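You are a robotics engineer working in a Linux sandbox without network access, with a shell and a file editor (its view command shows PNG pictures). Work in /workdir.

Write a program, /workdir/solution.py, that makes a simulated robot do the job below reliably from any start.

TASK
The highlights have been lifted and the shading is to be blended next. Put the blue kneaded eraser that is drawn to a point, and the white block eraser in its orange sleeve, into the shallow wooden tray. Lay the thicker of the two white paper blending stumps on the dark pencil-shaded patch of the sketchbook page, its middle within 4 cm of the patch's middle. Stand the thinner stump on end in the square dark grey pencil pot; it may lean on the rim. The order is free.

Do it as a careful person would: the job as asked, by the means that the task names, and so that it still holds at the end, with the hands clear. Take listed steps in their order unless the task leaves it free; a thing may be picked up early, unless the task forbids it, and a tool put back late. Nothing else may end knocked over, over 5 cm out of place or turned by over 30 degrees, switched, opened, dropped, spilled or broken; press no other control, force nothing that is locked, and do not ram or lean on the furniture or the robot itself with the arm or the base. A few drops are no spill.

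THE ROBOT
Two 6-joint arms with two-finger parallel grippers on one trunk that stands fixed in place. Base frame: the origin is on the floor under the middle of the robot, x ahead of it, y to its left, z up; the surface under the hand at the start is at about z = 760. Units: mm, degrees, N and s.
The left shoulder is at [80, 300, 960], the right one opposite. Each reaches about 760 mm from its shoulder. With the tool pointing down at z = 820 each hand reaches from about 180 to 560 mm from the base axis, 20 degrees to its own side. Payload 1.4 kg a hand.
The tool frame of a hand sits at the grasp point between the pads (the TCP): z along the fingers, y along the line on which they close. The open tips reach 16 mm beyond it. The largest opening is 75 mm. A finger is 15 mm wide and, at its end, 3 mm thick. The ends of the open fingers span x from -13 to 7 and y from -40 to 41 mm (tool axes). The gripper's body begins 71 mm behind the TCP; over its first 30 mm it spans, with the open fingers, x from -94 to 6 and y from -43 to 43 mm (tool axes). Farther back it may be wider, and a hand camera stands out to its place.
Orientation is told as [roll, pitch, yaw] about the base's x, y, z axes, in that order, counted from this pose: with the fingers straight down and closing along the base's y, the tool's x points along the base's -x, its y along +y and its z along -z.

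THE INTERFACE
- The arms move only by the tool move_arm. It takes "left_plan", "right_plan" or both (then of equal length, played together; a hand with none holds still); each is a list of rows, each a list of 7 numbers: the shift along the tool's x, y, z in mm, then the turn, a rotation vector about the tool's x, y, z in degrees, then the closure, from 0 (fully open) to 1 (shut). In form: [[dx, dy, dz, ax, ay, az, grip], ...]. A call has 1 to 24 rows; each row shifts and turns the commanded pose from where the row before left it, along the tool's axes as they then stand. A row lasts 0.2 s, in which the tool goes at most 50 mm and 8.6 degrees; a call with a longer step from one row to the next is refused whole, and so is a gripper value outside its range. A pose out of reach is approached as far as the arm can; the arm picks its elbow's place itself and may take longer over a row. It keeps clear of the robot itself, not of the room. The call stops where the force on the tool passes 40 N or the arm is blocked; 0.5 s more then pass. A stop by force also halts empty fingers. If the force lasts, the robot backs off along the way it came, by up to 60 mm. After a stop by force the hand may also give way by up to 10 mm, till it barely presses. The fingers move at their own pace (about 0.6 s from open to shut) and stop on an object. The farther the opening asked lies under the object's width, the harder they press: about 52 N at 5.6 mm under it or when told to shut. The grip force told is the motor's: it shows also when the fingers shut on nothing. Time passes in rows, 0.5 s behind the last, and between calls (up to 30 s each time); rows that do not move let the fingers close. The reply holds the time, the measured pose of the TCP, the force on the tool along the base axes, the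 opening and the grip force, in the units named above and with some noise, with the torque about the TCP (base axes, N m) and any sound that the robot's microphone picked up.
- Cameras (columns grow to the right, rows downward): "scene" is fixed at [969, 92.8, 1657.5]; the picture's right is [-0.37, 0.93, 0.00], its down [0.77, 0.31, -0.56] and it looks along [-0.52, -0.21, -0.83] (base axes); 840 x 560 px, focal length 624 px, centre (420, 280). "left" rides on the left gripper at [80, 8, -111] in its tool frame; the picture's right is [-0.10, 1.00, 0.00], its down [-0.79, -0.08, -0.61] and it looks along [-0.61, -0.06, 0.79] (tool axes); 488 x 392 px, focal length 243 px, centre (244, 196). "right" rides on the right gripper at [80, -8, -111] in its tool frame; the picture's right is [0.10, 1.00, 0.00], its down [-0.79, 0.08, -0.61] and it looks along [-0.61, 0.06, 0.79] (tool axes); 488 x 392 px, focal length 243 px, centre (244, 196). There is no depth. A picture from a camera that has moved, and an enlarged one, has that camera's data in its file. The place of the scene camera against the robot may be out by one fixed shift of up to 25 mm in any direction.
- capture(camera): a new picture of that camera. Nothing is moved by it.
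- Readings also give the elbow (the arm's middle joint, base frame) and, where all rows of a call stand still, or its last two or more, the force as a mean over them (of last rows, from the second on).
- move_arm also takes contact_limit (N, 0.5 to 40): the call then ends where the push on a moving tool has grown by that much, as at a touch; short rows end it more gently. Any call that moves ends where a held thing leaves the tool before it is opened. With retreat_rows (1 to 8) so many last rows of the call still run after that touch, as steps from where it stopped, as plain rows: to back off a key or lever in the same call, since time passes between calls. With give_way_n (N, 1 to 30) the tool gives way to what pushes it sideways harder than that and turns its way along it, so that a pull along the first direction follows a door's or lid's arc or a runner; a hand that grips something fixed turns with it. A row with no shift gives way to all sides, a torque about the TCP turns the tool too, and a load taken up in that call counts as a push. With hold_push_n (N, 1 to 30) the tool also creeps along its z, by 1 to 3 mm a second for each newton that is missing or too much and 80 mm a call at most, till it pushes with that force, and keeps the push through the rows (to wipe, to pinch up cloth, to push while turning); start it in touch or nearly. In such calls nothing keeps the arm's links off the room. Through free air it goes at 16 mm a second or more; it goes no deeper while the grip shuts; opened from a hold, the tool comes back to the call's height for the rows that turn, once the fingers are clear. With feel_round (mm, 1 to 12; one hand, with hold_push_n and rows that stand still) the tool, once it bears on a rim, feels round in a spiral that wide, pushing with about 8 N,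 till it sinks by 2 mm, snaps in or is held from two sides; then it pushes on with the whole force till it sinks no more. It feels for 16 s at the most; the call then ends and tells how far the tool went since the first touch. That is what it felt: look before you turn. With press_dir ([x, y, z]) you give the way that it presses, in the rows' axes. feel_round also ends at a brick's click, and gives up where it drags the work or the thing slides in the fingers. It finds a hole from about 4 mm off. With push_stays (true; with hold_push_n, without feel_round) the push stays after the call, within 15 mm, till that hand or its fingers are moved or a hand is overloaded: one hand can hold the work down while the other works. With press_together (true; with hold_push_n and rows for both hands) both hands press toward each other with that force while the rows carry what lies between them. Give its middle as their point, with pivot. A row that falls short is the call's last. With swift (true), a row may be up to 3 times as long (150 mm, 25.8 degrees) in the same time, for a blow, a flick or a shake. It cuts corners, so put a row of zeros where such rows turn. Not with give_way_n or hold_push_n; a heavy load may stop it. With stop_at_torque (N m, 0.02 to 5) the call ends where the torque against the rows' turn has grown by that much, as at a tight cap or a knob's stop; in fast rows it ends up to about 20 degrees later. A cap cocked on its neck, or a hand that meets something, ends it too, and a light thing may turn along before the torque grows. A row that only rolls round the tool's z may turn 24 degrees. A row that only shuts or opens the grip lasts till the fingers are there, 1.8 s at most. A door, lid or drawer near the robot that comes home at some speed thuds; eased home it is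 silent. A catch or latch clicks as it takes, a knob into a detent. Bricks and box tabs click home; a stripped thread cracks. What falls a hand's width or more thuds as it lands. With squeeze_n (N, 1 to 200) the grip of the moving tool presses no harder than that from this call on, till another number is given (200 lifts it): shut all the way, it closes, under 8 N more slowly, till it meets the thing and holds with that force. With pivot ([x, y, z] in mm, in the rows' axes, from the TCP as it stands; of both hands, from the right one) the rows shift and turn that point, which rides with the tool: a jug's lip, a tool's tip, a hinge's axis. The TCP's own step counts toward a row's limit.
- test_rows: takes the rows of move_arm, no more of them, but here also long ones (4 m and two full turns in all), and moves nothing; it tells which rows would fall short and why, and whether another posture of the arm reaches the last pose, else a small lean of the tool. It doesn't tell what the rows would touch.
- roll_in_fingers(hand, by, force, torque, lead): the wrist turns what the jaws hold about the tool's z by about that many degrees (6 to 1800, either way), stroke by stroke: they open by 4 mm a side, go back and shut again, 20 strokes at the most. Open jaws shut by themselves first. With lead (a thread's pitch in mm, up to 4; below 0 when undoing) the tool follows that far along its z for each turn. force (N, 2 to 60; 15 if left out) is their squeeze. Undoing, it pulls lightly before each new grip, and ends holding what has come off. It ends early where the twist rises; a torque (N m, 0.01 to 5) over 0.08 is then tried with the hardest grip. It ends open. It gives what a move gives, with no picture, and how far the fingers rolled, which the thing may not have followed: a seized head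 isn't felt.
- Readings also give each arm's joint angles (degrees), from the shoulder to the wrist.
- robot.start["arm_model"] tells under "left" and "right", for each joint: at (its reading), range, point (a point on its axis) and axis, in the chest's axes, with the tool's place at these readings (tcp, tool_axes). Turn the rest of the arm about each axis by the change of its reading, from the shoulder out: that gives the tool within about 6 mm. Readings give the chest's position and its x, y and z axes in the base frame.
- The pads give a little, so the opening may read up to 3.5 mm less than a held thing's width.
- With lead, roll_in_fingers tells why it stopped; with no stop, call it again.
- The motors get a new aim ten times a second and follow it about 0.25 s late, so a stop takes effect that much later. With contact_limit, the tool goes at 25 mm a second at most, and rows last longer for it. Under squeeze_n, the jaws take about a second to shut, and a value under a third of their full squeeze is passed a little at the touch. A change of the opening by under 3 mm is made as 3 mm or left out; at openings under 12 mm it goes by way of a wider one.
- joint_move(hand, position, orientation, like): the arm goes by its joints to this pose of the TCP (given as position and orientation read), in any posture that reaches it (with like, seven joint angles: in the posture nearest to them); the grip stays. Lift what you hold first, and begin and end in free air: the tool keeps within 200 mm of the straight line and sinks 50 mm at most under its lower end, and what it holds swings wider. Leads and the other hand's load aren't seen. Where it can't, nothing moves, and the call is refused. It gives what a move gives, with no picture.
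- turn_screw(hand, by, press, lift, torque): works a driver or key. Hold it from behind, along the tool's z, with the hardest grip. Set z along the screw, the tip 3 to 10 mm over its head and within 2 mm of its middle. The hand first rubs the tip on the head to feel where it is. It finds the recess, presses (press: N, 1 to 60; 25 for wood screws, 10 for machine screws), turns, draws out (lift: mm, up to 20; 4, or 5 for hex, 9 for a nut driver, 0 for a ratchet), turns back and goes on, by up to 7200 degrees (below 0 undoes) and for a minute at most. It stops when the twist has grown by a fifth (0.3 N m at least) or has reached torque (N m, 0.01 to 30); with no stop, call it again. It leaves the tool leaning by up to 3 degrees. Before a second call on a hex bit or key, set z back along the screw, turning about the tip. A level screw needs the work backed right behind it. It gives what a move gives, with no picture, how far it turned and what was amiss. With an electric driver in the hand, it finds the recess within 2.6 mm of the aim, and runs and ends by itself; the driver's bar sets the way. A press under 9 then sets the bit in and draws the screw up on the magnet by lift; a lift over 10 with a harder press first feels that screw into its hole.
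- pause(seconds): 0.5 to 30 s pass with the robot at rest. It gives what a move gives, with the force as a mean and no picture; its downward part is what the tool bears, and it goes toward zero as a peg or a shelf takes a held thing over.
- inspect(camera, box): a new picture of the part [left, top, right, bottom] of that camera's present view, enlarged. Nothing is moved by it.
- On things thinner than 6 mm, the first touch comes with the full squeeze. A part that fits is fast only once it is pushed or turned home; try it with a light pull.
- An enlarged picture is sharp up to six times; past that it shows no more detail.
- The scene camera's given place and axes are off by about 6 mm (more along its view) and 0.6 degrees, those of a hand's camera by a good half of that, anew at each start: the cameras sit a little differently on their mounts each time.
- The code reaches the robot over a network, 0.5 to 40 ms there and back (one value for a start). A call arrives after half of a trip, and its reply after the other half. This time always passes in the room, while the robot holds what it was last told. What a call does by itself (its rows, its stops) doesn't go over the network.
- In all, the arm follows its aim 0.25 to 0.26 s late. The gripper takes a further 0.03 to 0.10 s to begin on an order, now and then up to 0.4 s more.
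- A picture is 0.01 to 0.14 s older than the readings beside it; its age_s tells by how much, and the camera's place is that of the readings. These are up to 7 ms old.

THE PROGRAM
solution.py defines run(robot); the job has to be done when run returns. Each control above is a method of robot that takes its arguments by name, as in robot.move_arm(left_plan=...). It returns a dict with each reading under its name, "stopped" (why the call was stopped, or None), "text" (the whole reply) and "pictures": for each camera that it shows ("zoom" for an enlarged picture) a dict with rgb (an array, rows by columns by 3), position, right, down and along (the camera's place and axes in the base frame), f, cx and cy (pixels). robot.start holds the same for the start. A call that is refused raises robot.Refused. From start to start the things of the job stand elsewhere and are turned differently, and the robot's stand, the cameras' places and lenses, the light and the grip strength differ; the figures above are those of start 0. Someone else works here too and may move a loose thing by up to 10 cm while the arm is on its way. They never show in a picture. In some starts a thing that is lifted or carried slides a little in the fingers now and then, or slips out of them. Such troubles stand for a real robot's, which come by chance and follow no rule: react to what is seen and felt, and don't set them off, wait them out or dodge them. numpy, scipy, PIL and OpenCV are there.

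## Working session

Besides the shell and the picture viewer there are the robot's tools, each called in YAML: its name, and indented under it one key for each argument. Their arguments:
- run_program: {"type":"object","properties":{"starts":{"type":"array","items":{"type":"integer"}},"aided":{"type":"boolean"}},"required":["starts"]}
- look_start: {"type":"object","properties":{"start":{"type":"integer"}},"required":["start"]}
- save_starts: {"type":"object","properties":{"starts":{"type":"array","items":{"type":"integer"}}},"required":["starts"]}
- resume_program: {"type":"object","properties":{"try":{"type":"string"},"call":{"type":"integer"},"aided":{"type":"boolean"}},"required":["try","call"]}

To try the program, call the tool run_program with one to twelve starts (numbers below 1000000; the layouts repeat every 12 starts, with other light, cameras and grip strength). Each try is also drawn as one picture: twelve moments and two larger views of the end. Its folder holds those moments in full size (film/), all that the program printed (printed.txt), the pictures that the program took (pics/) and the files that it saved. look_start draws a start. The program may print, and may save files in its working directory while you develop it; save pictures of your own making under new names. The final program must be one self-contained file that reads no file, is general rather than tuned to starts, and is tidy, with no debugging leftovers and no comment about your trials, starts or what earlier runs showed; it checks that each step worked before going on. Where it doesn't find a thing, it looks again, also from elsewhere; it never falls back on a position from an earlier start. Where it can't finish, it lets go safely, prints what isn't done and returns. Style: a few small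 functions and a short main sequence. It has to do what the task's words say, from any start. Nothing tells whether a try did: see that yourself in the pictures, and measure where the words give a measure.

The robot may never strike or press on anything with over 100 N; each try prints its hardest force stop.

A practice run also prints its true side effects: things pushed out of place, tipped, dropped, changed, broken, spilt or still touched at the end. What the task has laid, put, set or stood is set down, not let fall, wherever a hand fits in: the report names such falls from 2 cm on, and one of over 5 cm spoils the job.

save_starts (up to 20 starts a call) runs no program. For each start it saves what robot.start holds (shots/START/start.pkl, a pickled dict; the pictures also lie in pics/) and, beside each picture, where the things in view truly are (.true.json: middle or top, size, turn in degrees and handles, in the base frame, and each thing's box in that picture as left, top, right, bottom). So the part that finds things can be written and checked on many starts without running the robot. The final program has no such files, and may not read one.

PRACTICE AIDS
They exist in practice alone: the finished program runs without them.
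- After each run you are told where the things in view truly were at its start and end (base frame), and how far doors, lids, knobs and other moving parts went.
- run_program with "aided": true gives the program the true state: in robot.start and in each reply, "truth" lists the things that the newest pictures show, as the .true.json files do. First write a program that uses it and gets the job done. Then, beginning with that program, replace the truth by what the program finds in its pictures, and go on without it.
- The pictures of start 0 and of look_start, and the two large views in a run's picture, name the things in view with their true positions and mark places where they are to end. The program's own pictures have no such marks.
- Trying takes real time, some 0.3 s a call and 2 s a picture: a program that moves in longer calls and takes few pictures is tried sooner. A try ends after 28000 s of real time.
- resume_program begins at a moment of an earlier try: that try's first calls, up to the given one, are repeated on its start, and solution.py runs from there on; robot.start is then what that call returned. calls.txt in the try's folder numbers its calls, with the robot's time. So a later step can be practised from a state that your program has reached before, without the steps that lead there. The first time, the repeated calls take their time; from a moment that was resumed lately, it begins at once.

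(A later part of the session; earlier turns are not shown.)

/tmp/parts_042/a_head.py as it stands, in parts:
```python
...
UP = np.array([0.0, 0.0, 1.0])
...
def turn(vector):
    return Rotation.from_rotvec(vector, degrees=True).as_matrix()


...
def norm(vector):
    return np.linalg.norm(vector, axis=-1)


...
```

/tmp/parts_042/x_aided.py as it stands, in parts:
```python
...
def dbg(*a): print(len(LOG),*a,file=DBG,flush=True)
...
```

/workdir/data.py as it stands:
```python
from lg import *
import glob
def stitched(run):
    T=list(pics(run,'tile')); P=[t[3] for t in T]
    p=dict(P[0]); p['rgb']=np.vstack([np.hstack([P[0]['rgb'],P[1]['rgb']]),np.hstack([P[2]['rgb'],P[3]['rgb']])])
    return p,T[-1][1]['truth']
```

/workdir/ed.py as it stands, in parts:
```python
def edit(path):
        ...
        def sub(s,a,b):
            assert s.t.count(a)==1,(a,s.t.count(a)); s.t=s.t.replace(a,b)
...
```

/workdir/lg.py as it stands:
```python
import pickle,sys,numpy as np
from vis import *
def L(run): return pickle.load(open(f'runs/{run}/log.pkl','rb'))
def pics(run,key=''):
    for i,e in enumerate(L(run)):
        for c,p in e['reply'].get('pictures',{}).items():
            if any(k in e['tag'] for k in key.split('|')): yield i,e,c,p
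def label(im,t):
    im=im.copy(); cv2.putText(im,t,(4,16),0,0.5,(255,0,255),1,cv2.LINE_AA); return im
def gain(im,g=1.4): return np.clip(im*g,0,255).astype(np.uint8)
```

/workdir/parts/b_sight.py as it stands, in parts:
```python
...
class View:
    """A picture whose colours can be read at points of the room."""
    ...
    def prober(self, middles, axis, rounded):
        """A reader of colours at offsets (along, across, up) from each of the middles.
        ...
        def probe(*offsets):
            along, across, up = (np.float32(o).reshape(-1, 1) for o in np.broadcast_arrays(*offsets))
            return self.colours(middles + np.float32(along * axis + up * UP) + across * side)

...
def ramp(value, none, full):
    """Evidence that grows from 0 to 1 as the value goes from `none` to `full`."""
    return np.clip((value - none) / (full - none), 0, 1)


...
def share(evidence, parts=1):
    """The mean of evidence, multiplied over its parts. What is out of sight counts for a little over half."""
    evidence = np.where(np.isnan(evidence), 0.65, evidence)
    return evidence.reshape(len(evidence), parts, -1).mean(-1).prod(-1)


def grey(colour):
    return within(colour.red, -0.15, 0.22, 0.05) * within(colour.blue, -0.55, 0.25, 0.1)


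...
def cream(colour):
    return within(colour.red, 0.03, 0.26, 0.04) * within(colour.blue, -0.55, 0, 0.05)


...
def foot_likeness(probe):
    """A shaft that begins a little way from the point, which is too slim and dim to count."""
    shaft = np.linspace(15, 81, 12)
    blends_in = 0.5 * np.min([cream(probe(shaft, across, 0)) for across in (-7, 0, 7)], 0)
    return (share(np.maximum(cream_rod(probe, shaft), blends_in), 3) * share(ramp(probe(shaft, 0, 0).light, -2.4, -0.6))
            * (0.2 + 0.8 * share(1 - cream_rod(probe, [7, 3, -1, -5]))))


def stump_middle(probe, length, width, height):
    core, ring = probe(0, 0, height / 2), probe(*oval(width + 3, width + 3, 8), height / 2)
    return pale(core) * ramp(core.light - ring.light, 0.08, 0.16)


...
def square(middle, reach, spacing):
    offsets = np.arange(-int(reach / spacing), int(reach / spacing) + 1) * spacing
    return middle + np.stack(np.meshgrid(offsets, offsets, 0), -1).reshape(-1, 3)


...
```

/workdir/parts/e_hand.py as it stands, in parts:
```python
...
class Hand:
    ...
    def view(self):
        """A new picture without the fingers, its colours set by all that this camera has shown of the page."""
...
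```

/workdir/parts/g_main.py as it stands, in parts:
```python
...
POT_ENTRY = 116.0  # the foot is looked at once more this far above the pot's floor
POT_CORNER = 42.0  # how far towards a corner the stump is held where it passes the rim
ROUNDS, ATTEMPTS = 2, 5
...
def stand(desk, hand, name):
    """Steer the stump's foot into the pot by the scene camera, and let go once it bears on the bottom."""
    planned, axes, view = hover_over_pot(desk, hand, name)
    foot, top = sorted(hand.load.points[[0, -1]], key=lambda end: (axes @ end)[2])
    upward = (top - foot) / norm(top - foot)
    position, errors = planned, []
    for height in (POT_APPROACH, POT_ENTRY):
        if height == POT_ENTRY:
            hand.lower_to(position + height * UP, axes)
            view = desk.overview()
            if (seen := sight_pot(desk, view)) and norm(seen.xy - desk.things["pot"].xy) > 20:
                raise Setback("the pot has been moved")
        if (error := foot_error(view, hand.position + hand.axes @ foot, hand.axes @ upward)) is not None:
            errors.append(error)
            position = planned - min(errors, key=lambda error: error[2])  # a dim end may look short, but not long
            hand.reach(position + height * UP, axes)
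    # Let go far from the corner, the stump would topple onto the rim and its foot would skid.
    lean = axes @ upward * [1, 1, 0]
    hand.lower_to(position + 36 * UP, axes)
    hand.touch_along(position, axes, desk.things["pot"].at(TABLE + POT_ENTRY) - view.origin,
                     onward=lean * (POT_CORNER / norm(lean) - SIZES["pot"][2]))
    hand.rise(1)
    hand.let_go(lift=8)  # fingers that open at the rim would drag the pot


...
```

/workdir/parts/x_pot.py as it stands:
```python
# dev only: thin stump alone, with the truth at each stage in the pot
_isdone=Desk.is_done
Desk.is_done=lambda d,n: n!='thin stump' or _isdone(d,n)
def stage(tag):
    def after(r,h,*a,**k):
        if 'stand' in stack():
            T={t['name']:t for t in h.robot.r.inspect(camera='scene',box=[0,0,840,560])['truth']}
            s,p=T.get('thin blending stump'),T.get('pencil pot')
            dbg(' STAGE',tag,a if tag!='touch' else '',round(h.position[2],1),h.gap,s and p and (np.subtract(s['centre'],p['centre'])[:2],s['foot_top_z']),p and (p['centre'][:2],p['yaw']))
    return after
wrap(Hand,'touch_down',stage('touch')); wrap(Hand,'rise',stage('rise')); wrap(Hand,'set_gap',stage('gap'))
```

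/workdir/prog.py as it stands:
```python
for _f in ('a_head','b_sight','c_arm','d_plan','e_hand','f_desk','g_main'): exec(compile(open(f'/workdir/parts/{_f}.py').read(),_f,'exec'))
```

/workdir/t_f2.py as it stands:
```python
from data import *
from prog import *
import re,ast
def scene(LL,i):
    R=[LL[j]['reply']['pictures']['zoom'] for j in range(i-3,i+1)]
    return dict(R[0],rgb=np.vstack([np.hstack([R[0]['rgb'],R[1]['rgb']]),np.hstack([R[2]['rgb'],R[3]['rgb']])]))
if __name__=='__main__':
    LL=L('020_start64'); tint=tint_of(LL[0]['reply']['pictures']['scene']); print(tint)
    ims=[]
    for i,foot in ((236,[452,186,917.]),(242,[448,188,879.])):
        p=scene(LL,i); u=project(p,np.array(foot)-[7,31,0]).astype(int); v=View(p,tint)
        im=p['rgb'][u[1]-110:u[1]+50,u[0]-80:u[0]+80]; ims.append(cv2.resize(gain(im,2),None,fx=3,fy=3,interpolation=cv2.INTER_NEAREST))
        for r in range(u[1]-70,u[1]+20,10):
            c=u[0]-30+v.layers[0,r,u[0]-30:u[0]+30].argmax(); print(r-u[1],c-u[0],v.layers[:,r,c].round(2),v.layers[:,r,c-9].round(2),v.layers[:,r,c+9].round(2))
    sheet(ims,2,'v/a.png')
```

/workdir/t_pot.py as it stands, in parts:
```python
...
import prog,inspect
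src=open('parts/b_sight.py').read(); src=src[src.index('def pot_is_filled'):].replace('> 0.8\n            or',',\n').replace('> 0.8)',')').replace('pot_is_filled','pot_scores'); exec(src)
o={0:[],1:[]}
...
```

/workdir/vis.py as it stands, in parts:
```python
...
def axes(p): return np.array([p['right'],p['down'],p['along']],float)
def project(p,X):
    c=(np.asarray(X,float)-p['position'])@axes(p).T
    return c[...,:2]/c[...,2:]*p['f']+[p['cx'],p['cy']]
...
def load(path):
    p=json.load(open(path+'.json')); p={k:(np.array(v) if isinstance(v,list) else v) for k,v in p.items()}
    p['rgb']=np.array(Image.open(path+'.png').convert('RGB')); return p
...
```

```bash
cd /workdir; ls runs/044_start3009/pics | grep png | tr '\n' ' ' | cut -c1-900; echo; cat > /tmp/v.py <<'EOF'
import sys; sys.path.insert(0,'.')
import pickle, numpy as np, cv2
L=pickle.load(open('runs/044_start3009/log.pkl','rb'))
T=[L[i]['reply']['pictures']['zoom']['rgb'] for i in range(63,67)]
im=np.vstack([np.hstack(T[:2]),np.hstack(T[2:])])
h=[L[i]['reply']['pictures']['right']['rgb'] for i in (69,76)]
cv2.imwrite('v/a.png',im[150:1100,300:1600,::-1])
cv2.imwrite('v/b.png',np.hstack(h)[...,::-1])
print(L[66]['truth'])
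EOF
python /tmp/v.py
```

```text
000_left.png 000_right.png 000_scene.png 004_zoom.png 005_zoom.png 006_zoom.png 007_zoom.png 011_left.png 016_left.png 020_left.png 023_left.png 036_zoom.png 037_zoom.png 038_zoom.png 039_zoom.png 044_zoom.png 045_zoom.png 046_zoom.png 047_zoom.png 057_zoom.png 059_zoom.png 068_zoom.png 071_zoom.png 073_zoom.png 075_zoom.png 077_zoom.png 080_zoom.png 084_zoom.png 085_zoom.png 086_zoom.png 087_zoom.png 091_right.png 096_right.png 099_right.png 103_right.png 125_zoom.png 126_zoom.png 127_zoom.png 128_zoom.png 131_left.png 133_left.png 135_left.png 140_right.png 143_right.png 147_zoom.png 148_zoom.png 149_zoom.png 150_zoom.png 153_left.png 155_left.png 157_left.png 162_right.png 164_right.png 168_zoom.png 169_zoom.png 170_zoom.png 171_zoom.png 174_left.png 176_left.png 178_left.png 183_right.png 185_right.png 189_zoom.png 190_zoom.png 191_zoom.png 192_zoom.png 195_left.png 197_left.png 199_

{'kneaded eraser': {'centre': [536.0, -127.0, 772.0], 'corners': [[542.0, -149.0, 771.0], [547.0, -151.0, 771.0], [542.0, -115.0, 772.0], [522.0, -116.0, 771.0]], 'top_z': 782.0}, 'block eraser': {'centre': [415.0, 188.0, 766.0], 'yaw': 78.0, 'tilt': 0, 'foot_top_z': [760.0, 773.0]}, 'thick stump': {'centre': [417.0, -211.0, 771.0], 'yaw': 94.0, 'tilt': 0, 'foot_top_z': [766.0, 777.0]}, 'thin stump': {'centre': [687.0, 64.0, 813.0], 'yaw': -30.0, 'tilt': 128, 'foot_top_z': [761.0, 865.0]}, 'tray': {'centre': [333.0, 16.0, 769.0], 'yaw': -13.0, 'tilt': 0, 'foot_top_z': [760.0, 778.0]}, 'pot': {'centre': [688.0, 51.0, 809.0], 'yaw': -178.0, 'tilt': 0, 'foot_top_z': [760.0, 858.0]}, 'book': {'centre': [426.0, -249.0, 763.0], 'yaw': 93.0, 'tilt': 0, 'foot_top_z': [760.0, 765.0]}, 'phone': {'centre': [542.0, -259.0, 771.0], 'yaw': 93.0, 'tilt': 0, 'foot_top_z':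 [766.0, 777.0]}}
```

View /workdir/v/a.png

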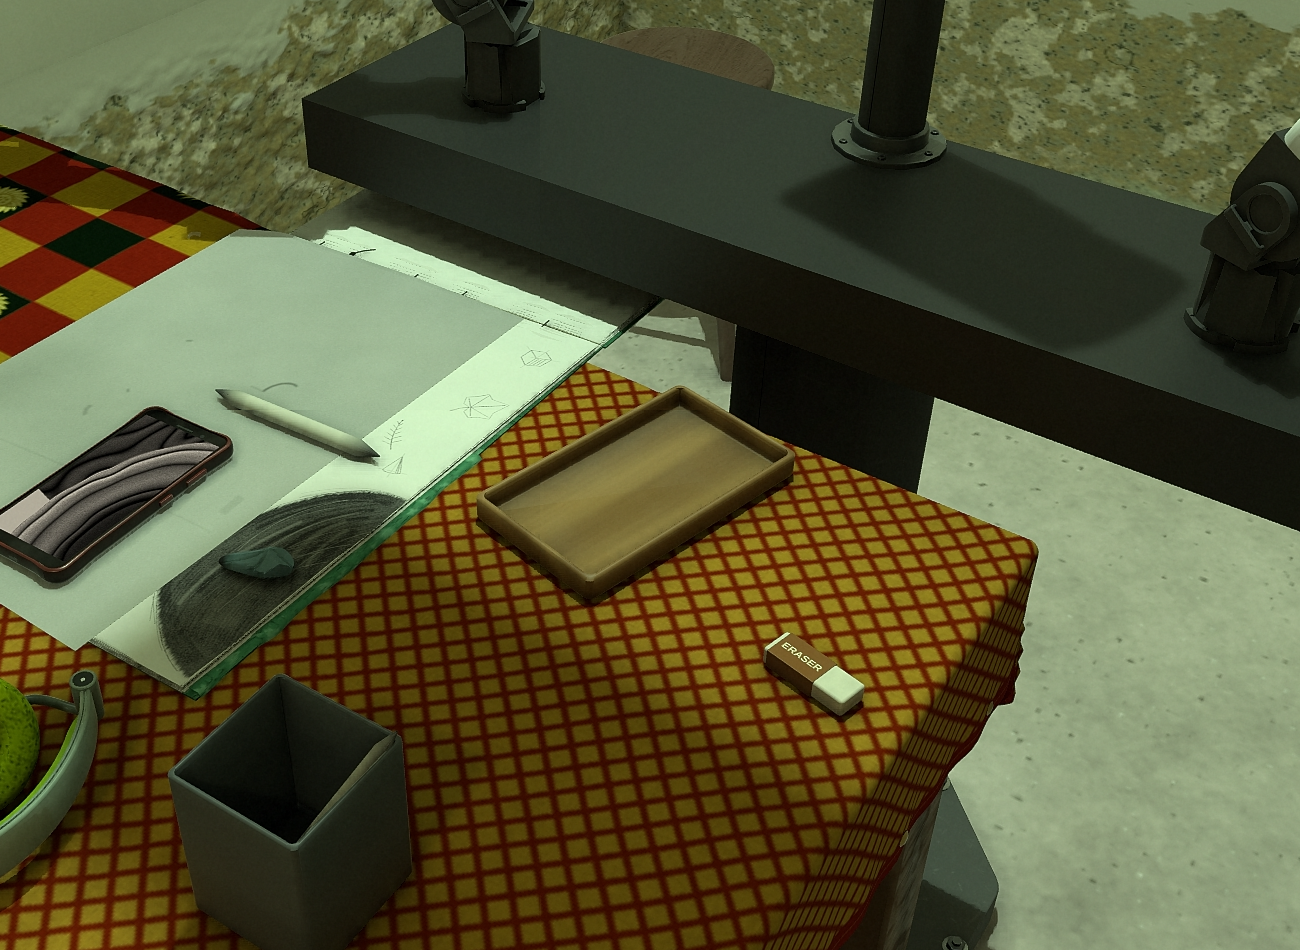

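View /workdir/v/b.png

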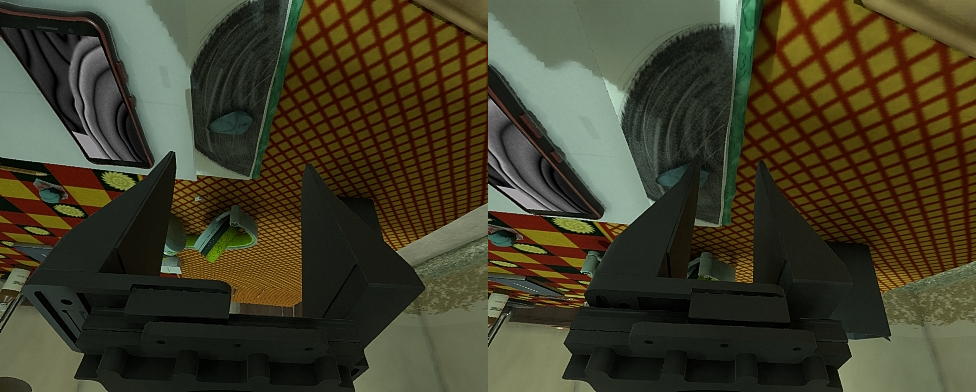

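```bash
cd /workdir; cat > t_onward.py <<'EOF'
import pickle,sys,glob,re,numpy as np
np.set_printoptions(precision=0,suppress=True,linewidth=200)
def ends(s):
    y,t=np.radians(s['yaw']),np.radians(s['tilt'])
    a=np.array([np.cos(y)*np.cos(t),np.sin(y)*np.cos(t),np.sin(t)])
    return a
for d in sorted(glob.glob('runs/%s_*'%sys.argv[1])):
    L=pickle.load(open(d+'/log.pkl','rb')); txt=open(d+'/dbg.txt').read().splitlines()
    idx=[int(l.split()[0]) for l in txt if 'STAGE touch' in l]
    side=[l.split()[4] for l in txt if ' plan thin' in l and int(l.split()[0])<idx[0]][-1]
    dz=[l for l in txt if l.startswith('%d  touch'%idx[0])][0].split('touch')[1]
    out=[]
    p0=L[idx[0]]['truth']['pot']; c0=np.array(p0['centre'][:2])
    for i in idx[:2]:
        s=L[i]['truth']['thin stump']; c=np.array(s['centre'][:2])-c0
        j=i
        while side+'_position' not in L[j]['reply']: j-=1
        out.append((c,s['yaw'],s['tilt'],np.array(L[j]['reply'][side+'_position'])))
    # lean direction: sign from the final motion
    s=L[idx[1]]['truth']['thin stump']; a=ends(s)[:2]
    if a@out[1][0]<0: a=-a
    corner=min(np.radians(p0['yaw']+45+90*np.arange(4)),key=lambda t:-np.array([np.cos(t),np.sin(t)])@out[1][0])
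    u=np.array([np.cos(corner),np.sin(corner)]); R=np.column_stack([u,[-u[1],u[0]]])
    print(d[-4:],side[0],dz,'corner',round(np.degrees(corner))%360,'| foot1',(out[0][0]-65*a)@R,'foot2',(out[1][0]-65*a)@R,'rim2',(out[1][0]+32*a)@R,'lean',np.degrees(a@R),'| read move',(out[1][3]-out[0][3])[:2]@R,'true',(out[1][0]-out[0][0])@R)
EOF
python t_onward.py 044
```

```text
3000 l  [ 2. -0.  2.] 6.6 corner 145 | foot1 [-3.  1.] foot2 [20. -1.] rim2 [39.  1.] lean [11.  1.] | read move [21. -1.] true [23. -1.]
3001 l  [2. 0. 4.] 6.6 corner 351 | foot1 [-7.  0.] foot2 [17.  1.] rim2 [40.  1.] lean [14.  0.] | read move [25. -0.] true [23.  1.]
3002 l  [-1. -1. -1.] 6.7 corner 193 | foot1 [4. 7.] foot2 [22.  6.] rim2 [27.  8.] lean [3. 1.] | read move [20. -0.] true [18. -1.]
3003 l  [ 2. -1.  4.] 6.7 corner 22 | foot1 [1. 1.] foot2 [25. -1.] rim2 [40.  2.] lean [9. 2.] | read move [24. -2.] true [24. -2.]
3009 l  [ 2.  0. 21.] 6.6 corner 317 | foot1 [-4. -0.] foot2 [15. 17.] rim2 [42. 19.] lean [16.  1.] | read move [21. 20.] true [19. 18.]
3016 l  [ 1. -3. -0.] 6.5 corner 314 | foot1 [-2. -2.] foot2 [18. -0.] rim2 [42.  1.] lean [14.  1.] | read move [21.  1.] true [20.  2.]
3017 l  [ 2. -2.  9.] 6.5 corner 330 | foot1 [-8.  5.] foot2 [16.  5.] rim2 [50.  5.] lean [20.  0.] | read move [26. -1.] true [24.  0.]
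3018 l  [ 2. -1.  2.] 7.2 corner 33 | foot1 [-0.  1.] foot2 [21.  0.] rim2 [43. -1.] lean [13. -1.] | read move [25. -0.] true [21. -1.]
3019 r  [2. 1. 1.] 6.6 corner 49 | foot1 [ 2. -2.] foot2 [22. -3.] rim2 [43. -3.] lean [12.  0.] | read move [22.  1.] true [21. -1.]
3020 l  [ 2. -0. -1.] 6.7 corner 51 | foot1 [ 3. -6.] foot2 [23. -6.] rim2 [46. -8.] lean [14. -1.] | read move [19. -1.] true [20. -1.]
3022 l  [ 1. -0. -0.] 6.8 corner 336 | foot1 [1. 1.] foot2 [23.  0.] rim2 [44.  5.] lean [13.  2.] | read move [23. -1.] true [22. -0.]
3023 l  [ 1. -1. 10.] 6.7 corner 183 | foot1 [ 1. -0.] foot2 [17.  1.] rim2 [32.  5.] lean [9. 2.] | read move [17.  3.] true [16.  1.]
```

```bash
cd /workdir; cat > /tmp/v.py <<'EOF'
import sys; sys.path.insert(0,'.')
import pickle, numpy as np, cv2
from data import *
np.set_printoptions(precision=2,suppress=True)
L=pickle.load(open('runs/044_start3009/log.pkl','rb'))
ims=[]
for last,foot,err in ((32,[705,36,914],[21,-11,-5]),(39,[680,47,878],[20,-8,-8])):
    R=[L[i]['reply']['pictures']['zoom'] for i in range(last-3,last+1)]
    p=dict(R[0],rgb=np.vstack([np.hstack([R[0]['rgb'],R[1]['rgb']]),np.hstack([R[2]['rgb'],R[3]['rgb']])]))
    print(p['position'])
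    shift=np.array([18,-1,0])
    im=np.clip(p['rgb']*1.8,0,255).astype('u1')
    u=project(p,np.array(foot,float)-shift); w=project(p,np.array(foot,float)+err-shift)
    ray=np.array(foot)-shift-p['position']; print(ray/np.linalg.norm(ray))
    c=u.astype(int); r=150
    cv2.circle(im,tuple(map(int,u)),2,(255,0,0),-1); cv2.circle(im,tuple(map(int,w)),2,(0,0,255),-1)
    ims.append(cv2.resize(im[c[1]-r:c[1]+r,c[0]-r:c[0]+r],None,fx=2.3,fy=2.3))
cv2.imwrite('v/a.png',np.hstack(ims)[...,::-1])
EOF
python /tmp/v.py; cat t_f3.py; ls sets
```

```text
[1011.2  415.2 1409.1]
[-0.46 -0.54 -0.7 ]
[1011.2  415.2 1409.1]
[-0.48 -0.5  -0.72]
from data import *
import prog; from prog import *
S=pickle.load(open('foot.pkl','rb'))
def ev(show=False):
    R=[]
    for r,i,p,tint,foot,c,A in S:
        v=View(p,tint); v.layers=p['lay'].astype('f4'); v.layers[:,[0,-1],:]=v.layers[:,:,[0,-1]]=np.nan
        a=min(A,key=lambda a:norm((c-65*a-foot)[:2])); e=prog.foot_error(v,foot,a)
        if e is None: R.append((np.nan,np.nan)); print(' none',r,i); continue
        line=(foot-v.origin)/norm(foot-v.origin); side=np.cross(line,UP); side/=norm(side); up=np.cross(side,line)
        d=min((np.array([(foot+e-(c-65*a))@up,(foot+e-(c-65*a))@side]) for a in A),key=norm); R.append(d)
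        if norm(d)>8: print(' far',r,i,d.round())
    R=np.array(R); print(len(R),'median',np.nanmedian(R,0).round(1),'std',np.nanstd(R,0).round(1))
if __name__=='__main__': ev()
005_start0.pkl
005_start3.pkl
005_start4.pkl
008_start1.pkl
008_start2.pkl
008_start4.pkl
008_start5.pkl
008_start7.pkl
008_start9.pkl
009_start120.pkl
009_start121.pkl
009_start122.pkl
009_start123.pkl
009_start124.pkl
009_start125.pkl
009_start126.pkl
009_start127.pkl
009_start128.pkl
009_start129.pkl
009_start130.pkl
009_start131.pkl
010_start20.pkl
010_start21.pkl
011_start22.pkl
011_start23.pkl
011_start24.pkl
011_start25.pkl
011_start26.pkl
011_start27.pkl
011_start28.pkl
011_start29.pkl
015_start35.pkl
015_start38.pkl
015_start40.pkl
015_start41.pkl
016_start35.pkl
016_start40.pkl
016_start48.pkl
016_start49.pkl
017_start43.pkl
017_start45.pkl
017_start47.pkl
017_start48.pkl
017_start52.pkl
018_start1001.pkl
018_start1002.pkl
018_start1004.pkl
018_start1006.pkl
018_start1009.pkl
018_start1011.pkl
019_start4.pkl
019_start50.pkl
019_start51.pkl
019_start54.pkl
```

View /workdir/v/a.png

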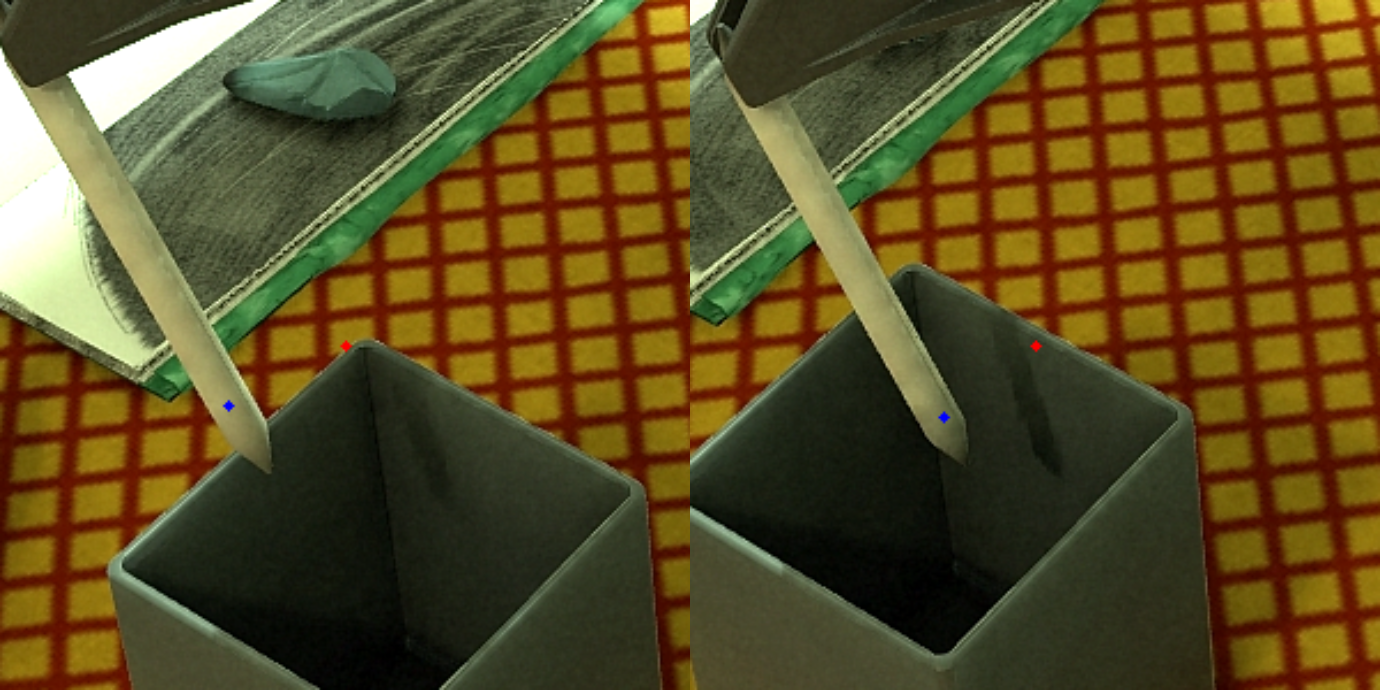

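```bash
cd /workdir; ls runs/*/log.pkl | wc -l; ls runs/*/log.pkl | sed 's/runs\///; s/_start.*//' | sort | uniq -c | tr '\n' ' '; ls -la foot.pkl sets/foot.pkl 2>&1; grep -l "foot.pkl" *.py; df -h . | tail -1; cat data.py; cat prog.py
```

```text
127
      1 003       1 004       3 005       1 006       1 007       6 008      12 009       2 010       8 011       4 015       4 016       5 017       6 018       4 019       2 020       3 024       4 026       1 028       6 031       6 034      11 035       5 036      12 037       6 038       1 041      12 044 ls: cannot access 'sets/foot.pkl': No such file or directory
-rw-r--r-- 1 agent agent 85874451 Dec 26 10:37 foot.pkl
mk_foot.py
t_f3.py
/dev/vda        252G   16G   66G  19% /
from lg import *
import glob
def stitched(run):
    T=list(pics(run,'tile')); P=[t[3] for t in T]
    p=dict(P[0]); p['rgb']=np.vstack([np.hstack([P[0]['rgb'],P[1]['rgb']]),np.hstack([P[2]['rgb'],P[3]['rgb']])])
    return p,T[-1][1]['truth']
for _f in ('a_head','b_sight','c_arm','d_plan','e_hand','f_desk','g_main'): exec(compile(open(f'/workdir/parts/{_f}.py').read(),_f,'exec'))
```

```bash
cd /workdir; cat mk_foot.py; cat lg.py; grep -c " foot " runs/*/dbg.txt | grep -v ":0" | wc -l; grep -h " foot " runs/037_start2140/dbg.txt runs/018_start1001/dbg.txt; grep -h "end thin" runs/*/dbg.txt | awk '{print $(NF-2)}' | sort | uniq -c
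```

```text
from t_f2 import *
S=[]
for f in sorted(glob.glob('runs/01[0-9]*/dbg.txt')+glob.glob('runs/0[2-9]*/dbg.txt')):
    r=f.split('/')[1]
    lines=open(f).read().split('\n')
    if not any(' foot ' in l and 'centre' in l for l in lines): continue
    LL=L(r)
    if 'scene' not in LL[0]['reply'].get('pictures',{}): continue
    tint=tint_of(LL[0]['reply']['pictures']['scene'])
    for l in lines:
        m=re.match(r'(\d+)  foot (None|\[.*?\]) \[(.*?)\] (\{.*\})',l)
        if m and 'zoom' in LL[int(m[1])]['reply'].get('pictures',{}):
            i=int(m[1]); p=scene(LL,i); T=ast.literal_eval(m[4]); P=LL[i]['truth']['pot']; foot=np.array(m[3].split(),float)
            v=View(p,tint); pot=sight(v,Thing('pot',np.array(P['centre'][:2]),P['yaw'],floor=TABLE),60,0.6)
            if pot is None: print(r,i,'no pot'); continue
            p['position']=np.array(p['position'])+np.append(P['centre'][:2]-pot.xy,0)
            A=[s*heading(T['yaw'])*np.cos(np.radians(T['tilt']))+UP*np.sin(np.radians(T['tilt'])) for s in (1,-1)]
            v=View(p,tint); u=v.pixels(foot[None])[0]; x0,y0=max(0,u[0]-200),max(0,u[1]-200)
            p=dict(p,rgb=p['rgb'][y0:y0+400,x0:x0+400].copy(),cx=p['cx']-x0,cy=p['cy']-y0,lay=v.layers[:,y0:y0+400,x0:x0+400].astype('f2'))
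            S.append((r,i,p,tint,foot,np.array(T['centre']),A))
pickle.dump(S,open('foot.pkl','wb')); print(len(S))
import pickle,sys,numpy as np
from vis import *
def L(run): return pickle.load(open(f'runs/{run}/log.pkl','rb'))
def pics(run,key=''):
    for i,e in enumerate(L(run)):
        for c,p in e['reply'].get('pictures',{}).items():
            if any(k in e['tag'] for k in key.split('|')): yield i,e,c,p
def label(im,t):
    im=im.copy(); cv2.putText(im,t,(4,16),0,0.5,(255,0,255),1,cv2.LINE_AA); return im
def gain(im,g=1.4): return np.clip(im*g,0,255).astype(np.uint8)
102
289  foot [ 5.  7. -5.] [450. 184. 919.] {'centre': [456.0, 175.0, 976.0], 'yaw': 141.0, 'tilt': 80, 'foot_top_z': [911.0, 1041.0]}
296  foot [ 4.  6. -4.] [441. 176. 883.] {'centre': [449.0, 167.0, 940.0], 'yaw': 144.0, 'tilt': 79, 'foot_top_z': [876.0, 1005.0]}
215  foot [12.  9. -6.] [625. 123. 917.] None
222  foot [12. 10. -6.] [610. 115. 885.] None
      1 -129.]
      1 -21.]
      2 -22.]
      1 -8.]
      1 0.]
      2 22.]
      1 23.]
      1 806.0
      1 813.0
      1 815.0
      1 822.0
      2 823.0
      7 825.0
     13 826.0
     44 827.0
     10 828.0
      1 9.]
```

```bash
cd /workdir; cat t_f2.py | head -12; sed -i 's/pickle.dump(S,open(.foot.pkl.,.wb.)); print(len(S))/pickle.dump(S,open("foot.pkl","wb")); print(len(S))/' mk_foot.py; time python mk_foot.py; time python t_f3.py
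```

```text
from data import *
from prog import *
import re,ast
def scene(LL,i):
    R=[LL[j]['reply']['pictures']['zoom'] for j in range(i-3,i+1)]
    return dict(R[0],rgb=np.vstack([np.hstack([R[0]['rgb'],R[1]['rgb']]),np.hstack([R[2]['rgb'],R[3]['rgb']])]))
if __name__=='__main__':
    LL=L('020_start64'); tint=tint_of(LL[0]['reply']['pictures']['scene']); print(tint)
    ims=[]
    for i,foot in ((236,[452,186,917.]),(242,[448,188,879.])):
        p=scene(LL,i); u=project(p,np.array(foot)-[7,31,0]).astype(int); v=View(p,tint)
        im=p['rgb'][u[1]-110:u[1]+50,u[0]-80:u[0]+80]; ims.append(cv2.resize(gain(im,2),None,fx=3,fy=3,interpolation=cv2.INTER_NEAREST))
183
 far 011_start24 205 [8. 3.]
 far 011_start26 225 [16. -3.]
 far 011_start26 232 [ 8. -2.]
 far 011_start27 187 [ 8. -2.]
 far 015_start35 173 [15.  4.]
 far 015_start35 233 [10.  0.]
 far 015_start35 240 [21. -1.]
 far 017_start48 215 [ -3. -12.]
 far 019_start4 252 [10. -1.]
 none 020_start64 236
 far 024_start64 220 [23. -1.]
 far 024_start88 175 [25.  3.]
 far 026_start64 360 [21. -2.]
 far 034_start2068 194 [ 9. -1.]
 far 034_start2080 182 [17. -3.]
 far 035_start2100 224 [10. 10.]
 far 035_start2100 231 [-7.  8.]
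 far 035_start2101 181 [10. -8.]
 far 035_start2101 188 [10. -9.]
 far 035_start2105 177 [9. 2.]
 far 035_start2111 179 [14. -1.]
 none 036_start2018 179
 none 036_start2018 185
 none 036_start2126 171
 far 037_start2138 177 [10. -0.]
 far 037_start2138 239 [18. -0.]
 far 037_start2142 179 [19.  9.]
 far 038_start2068 176 [8. 0.]
 far 038_start2152 175 [18.  3.]
 far 038_start2188 169 [12.  3.]
 far 044_start3000 98 [23.  2.]
 far 044_start3002 53 [1. 8.]
 far 044_start3009 32 [13. -5.]
 far 044_start3009 39 [19. -2.]
183 median [1.1 0.2] std [5.8 2.7]
real	1m28.389s
user	1m19.206s
sys	0m4.858s

real	1m33.462s
user	1m25.887s
sys	0m4.463s
```

```bash
cd /workdir; cat > t_f4.py <<'EOF'
from data import *
import prog; from prog import *
S=pickle.load(open('foot.pkl','rb'))
def truth(s):
    r,i,p,tint,foot,c,A=s
    a=min(A,key=lambda a:norm((c-65*a-foot)[:2])); return c-65*a,a
def mk(s):
    r,i,p,tint,foot,c,A=s
    v=View(p,tint); v.layers=p['lay'].astype('f4'); v.layers[:,[0,-1],:]=v.layers[:,:,[0,-1]]=np.nan; return v
def strip(s,k=2.5):
    r,i,p,tint,foot,c,A=s; f,a=truth(s); v=mk(s)
    side=np.cross(v.origin-f,a); side/=norm(side)
    al,ac=np.meshgrid(np.arange(70,-25,-1/k),np.arange(-18,18,1/k),indexing='ij')
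    P=f+al[...,None]*a+ac[...,None]*side
    rays=(P-v.origin)@v.lens; u=(rays[...,:2]/rays[...,2:]).astype('f4')
    im=cv2.remap(p['rgb'],u[...,0]-.5,u[...,1]-.5,cv2.INTER_LINEAR)/tint
    im=(255*np.clip(im/np.percentile(im,99),0,1)**0.75).astype('u1')
    im[int(70*k),:8]=(255,0,255)
    return label(im,f'{r.split("start")[1]}:{i}')
if __name__=='__main__':
    bad='26:225 35:173 35:240 48:215 64:236 64:220 88:175 64:360 2080:182 2100:224 2101:188 2111:179 2018:179 2018:185 2126:171 2138:239 2142:179 2152:175 2188:169 3000:98 3002:53 3009:32 3009:39'.split()
    B=[s for s in S if f'{s[0].split("start")[1]}:{s[1]}' in bad]; G=[s for s in S[::5] if not any(s is b for b in B)]
    ims=[strip(s) for s in (B+G)[:48]]
    cv2.imwrite('v/a.png',np.vstack([np.hstack(ims[k:k+16]) for k in range(0,48,16)])[...,::-1]); print(len(B))
EOF
python t_f4.py
```

```text
23
```

View /workdir/v/a.png

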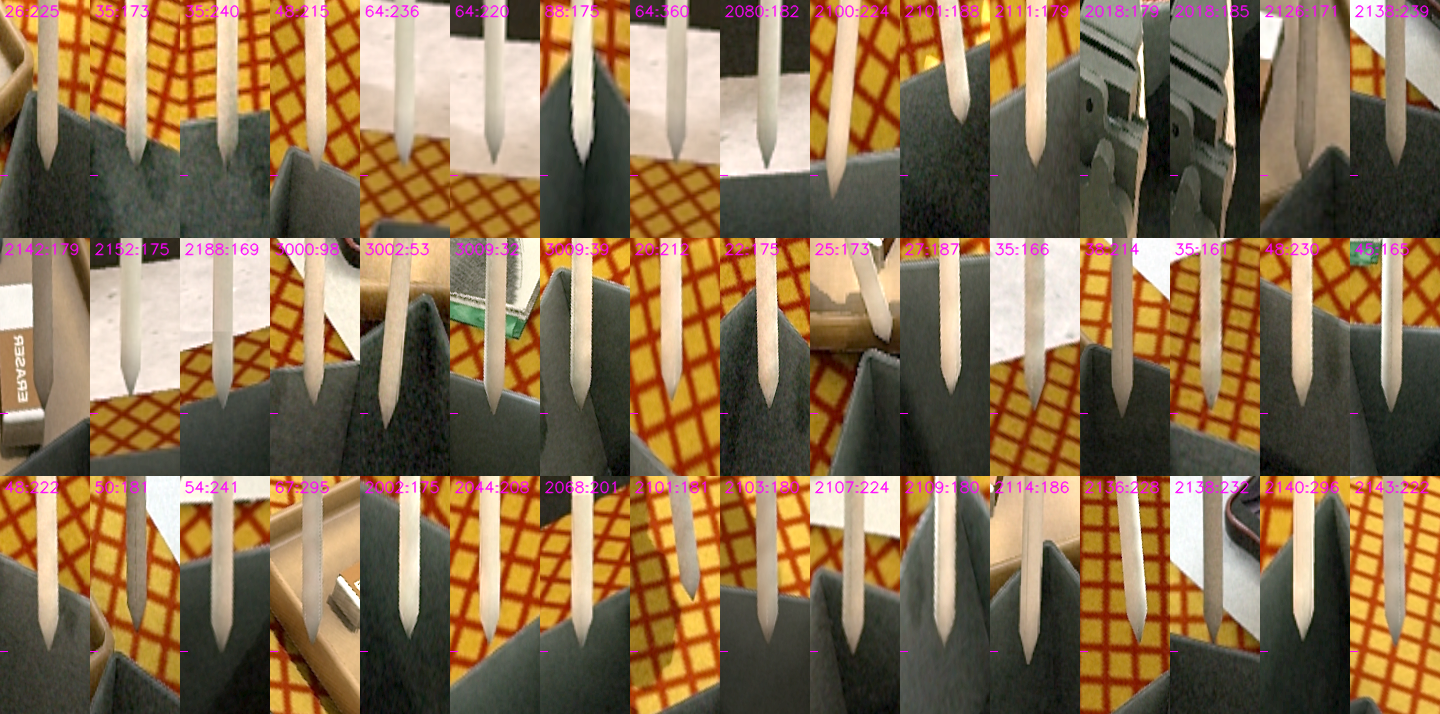

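```bash
cd /workdir; cat > t_f5.py <<'EOF'
from t_f4 import *
import os
def stage1(view,foot,axis):
    line = (foot - view.origin) / norm(foot - view.origin)
    feet = square(foot, 60, 2); axes=[turn(line * tilt) @ axis for tilt in range(-28, 29, 4)]
    sc=np.array([foot_likeness(view.prober(feet, a, True)) for a in axes])
    scores = sc.max(0) * (1 - 0.5 * (norm(feet - foot) / 70) ** 2)
    if scores.max() < 0.3: return None
    top=(scores > 0.9 * scores.max()) & (norm(feet - feet[scores.argmax()]) < 15)
    return feet[top].mean(0), axes[sc[:,scores.argmax()].argmax()], feet[scores.argmax()]
if not os.path.exists('foot1.pkl'):
    pickle.dump([stage1(mk(s),s[4],truth(s)[1]) for s in S],open('foot1.pkl','wb'))
C=pickle.load(open('foot1.pkl','rb')); V=[mk(s) for s in S]
def ev(refine,show=True):
    R=[]
    for s,v,c in zip(S,V,C):
        if c is None: continue
        r,i,p,tint,foot,cen,A=s
        f=refine(v,*c)
        line=(foot-v.origin)/norm(foot-v.origin); side=np.cross(line,UP); side/=norm(side); up=np.cross(side,line)
        d=min((np.array([(f-(cen-65*a))@up,(f-(cen-65*a))@side]) for a in A),key=norm); R.append(d)
        if show and abs(d[0]-3)>6: print(' far',r,i,d.round())
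    R=np.array(R); m=np.median(R,0); print(len(R),'median',m.round(1),'std',R.std(0).round(1),'n>6',(abs(R[:,0]-m[0])>6).sum())
    return R
def unlike(a,b): return np.maximum(abs(a.light-b.light)/3,abs(a.blue-b.blue))
def tip_likeness(probe,lo=0.04,hi=0.12):
    along=np.array([3,5,7,9,11,14,18,22,26,30]); half=np.minimum(4,along/3)
    core=probe(along,0,0)
    edges=sum(ramp(unlike(core,probe(along,side*(half+1.5),0)),lo,hi) for side in (-1,1))/2
    past=ramp(unlike(probe(np.full(3,7),0,0),probe([-1,-3,-5],0,0)),lo,hi)
    return share(edges*np.maximum(grey(core),cream(core)),2)*(0.3+0.7*share(past))
def refine(v,mean,axis,best,like=tip_likeness):
    side=np.cross(v.origin-best,axis); side/=norm(side)
    al,ac=np.meshgrid(np.arange(-32,9),np.arange(-4,4.1,.5))
    P=best+al.reshape(-1,1)*axis+ac.reshape(-1,1)*side
    sc=like(v.prober(P,axis,True))
    return P[sc>=0.95*sc.max()].mean(0)
if __name__=='__main__':
    ev(lambda v,m,a,b:m,False); ev(refine)
EOF
time python t_f5.py
```

```text
179 median [1.1 0.2] std [5.8 2.7] n>6 34
 far 011_start24 212 [-3.  4.]
 far 024_start88 175 [9. 7.]
 far 035_start2100 224 [-4.  9.]
 far 035_start2100 231 [-5.  8.]
 far 035_start2101 181 [13. -8.]
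 far 035_start2101 188 [12. -7.]
 far 036_start2114 186 [-3.  3.]
 far 044_start3002 46 [-4.  7.]
 far 044_start3002 53 [-3.  8.]
179 median [2.2 0.3] std [2.5 2.2] n>6 7
real	1m23.116s
user	1m17.500s
sys	0m4.128s
```

```bash
cd /workdir; cp -r parts /tmp/parts_044; cat > /tmp/e.py <<'EOF'
from ed import edit
with edit('parts/b_sight.py') as e:
    e.sub('''def stump_middle(probe,''','''def point_likeness(probe):
    """The outline of a shaft that tapers to a point, against whatever lies behind it."""
    def contrast(a, b):
        return ramp(np.maximum(abs(a.light - b.light) / 3, abs(a.blue - b.blue)), 0.04, 0.12)

    along = np.array([5, 7, 9, 11, 13, 16, 20, 24, 28, 32])
    core, outside = probe(along, 0, 0), np.minimum(4, (along - 2) / 3) + 1.5
    edges = sum(contrast(core, probe(along, side * outside, 0)) for side in (-1, 1)) / 2
    ends = contrast(probe(9, 0, 0), probe([1, -1, -3], 0, 0))
    return share(edges * np.maximum(grey(core), cream(core)), 2) * (0.3 + 0.7 * share(ends))


def stump_middle(probe,''')
    e.sub('''    feet = square(foot, 60, 2)
    scores = np.max([foot_likeness(view.prober(feet, turn(line * tilt) @ axis, True)) for tilt in range(-28, 29, 4)], 0)
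    scores = scores * (1 - 0.5 * (norm(feet - foot) / 70) ** 2)
    if scores.max() < 0.3:
        return None
    error = feet[(scores > 0.9 * scores.max()) & (norm(feet - feet[scores.argmax()]) < 15)].mean(0) - foot
''','''    feet, axes = square(foot, 60, 2), turn(np.outer(np.arange(-28, 29, 4), line)) @ axis
    scores = np.array([foot_likeness(view.prober(feet, tilted, True)) for tilted in axes])
    scores *= 1 - 0.5 * (norm(feet - foot) / 70) ** 2
    if scores.max() < 0.3:
        return None
    axis, side = axes[scores.max(1).argmax()], np.cross(line, axis)
    points = feet[scores.max(0).argmax()] + np.array([along * axis + across * side / norm(side)
                                                      for along, across in product(range(-34, 7), np.linspace(-4, 4, 17))])
    scores = point_likeness(view.prober(points, axis, True))
    error = points[scores >= 0.95 * scores.max()].mean(0) - foot
''')
with edit('parts/g_main.py') as e:
    e.sub('''    position, errors = planned, []
''','''    position = planned
''')
    e.sub('''            errors.append(error)
            position = planned - min(errors, key=lambda error: error[2])  # a dim end may look short, but not long
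''','''            position = planned - error
''')
    e.sub('POT_CORNER = 42.0','POT_CORNER = 39.0')
EOF
python -c "import sys; sys.path.insert(0,'.'); exec(open('/tmp/e.py').read())"; python t_f3.py; bash build.sh dev; cat parts/x_pot.py >> solution.py
```

```text
 none 020_start64 236
 far 024_start88 175 [8. 7.]
 far 035_start2100 224 [-6.  9.]
 far 035_start2100 231 [-6.  8.]
 far 035_start2101 181 [12. -8.]
 far 035_start2101 188 [11. -7.]
 none 036_start2018 179
 none 036_start2018 185
 none 036_start2126 171
 far 037_start2142 179 [1. 9.]
 far 044_start3002 46 [-5.  7.]
 far 044_start3002 53 [-4.  9.]
183 median [1.  0.4] std [2.5 2.4]
1254 solution.py
```

```bash
cd /workdir; cat > /tmp/e.py <<'EOF'
from ed import edit
with edit('parts/b_sight.py') as e:
    e.sub('''    axis, side = axes[scores.max(1).argmax()], np.cross(line, axis)
    points = feet[scores.max(0).argmax()] + np.array([along * axis + across * side / norm(side)
                                                      for along, across in product(range(-34, 7), np.linspace(-4, 4, 17))])
''','''    rough, axis = feet[scores.max(0).argmax()], axes[scores.max(1).argmax()]
    side = np.cross(line, axis) / norm(np.cross(line, axis))
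    points = np.array([rough + along * axis + across * side for along in range(-34, 7) for across in np.linspace(-4, 4, 17)])
''')
EOF
python -c "import sys; sys.path.insert(0,'.'); exec(open('/tmp/e.py').read())"; awk 'length>130{print FILENAME": "FNR}' parts/[a-g]_*.py; python t_f3.py | tail -1; bash build.sh dev; cat parts/x_pot.py >> solution.py
```

```text
183 median [1.1 0.4] std [2.5 2.4]
1254 solution.py
```

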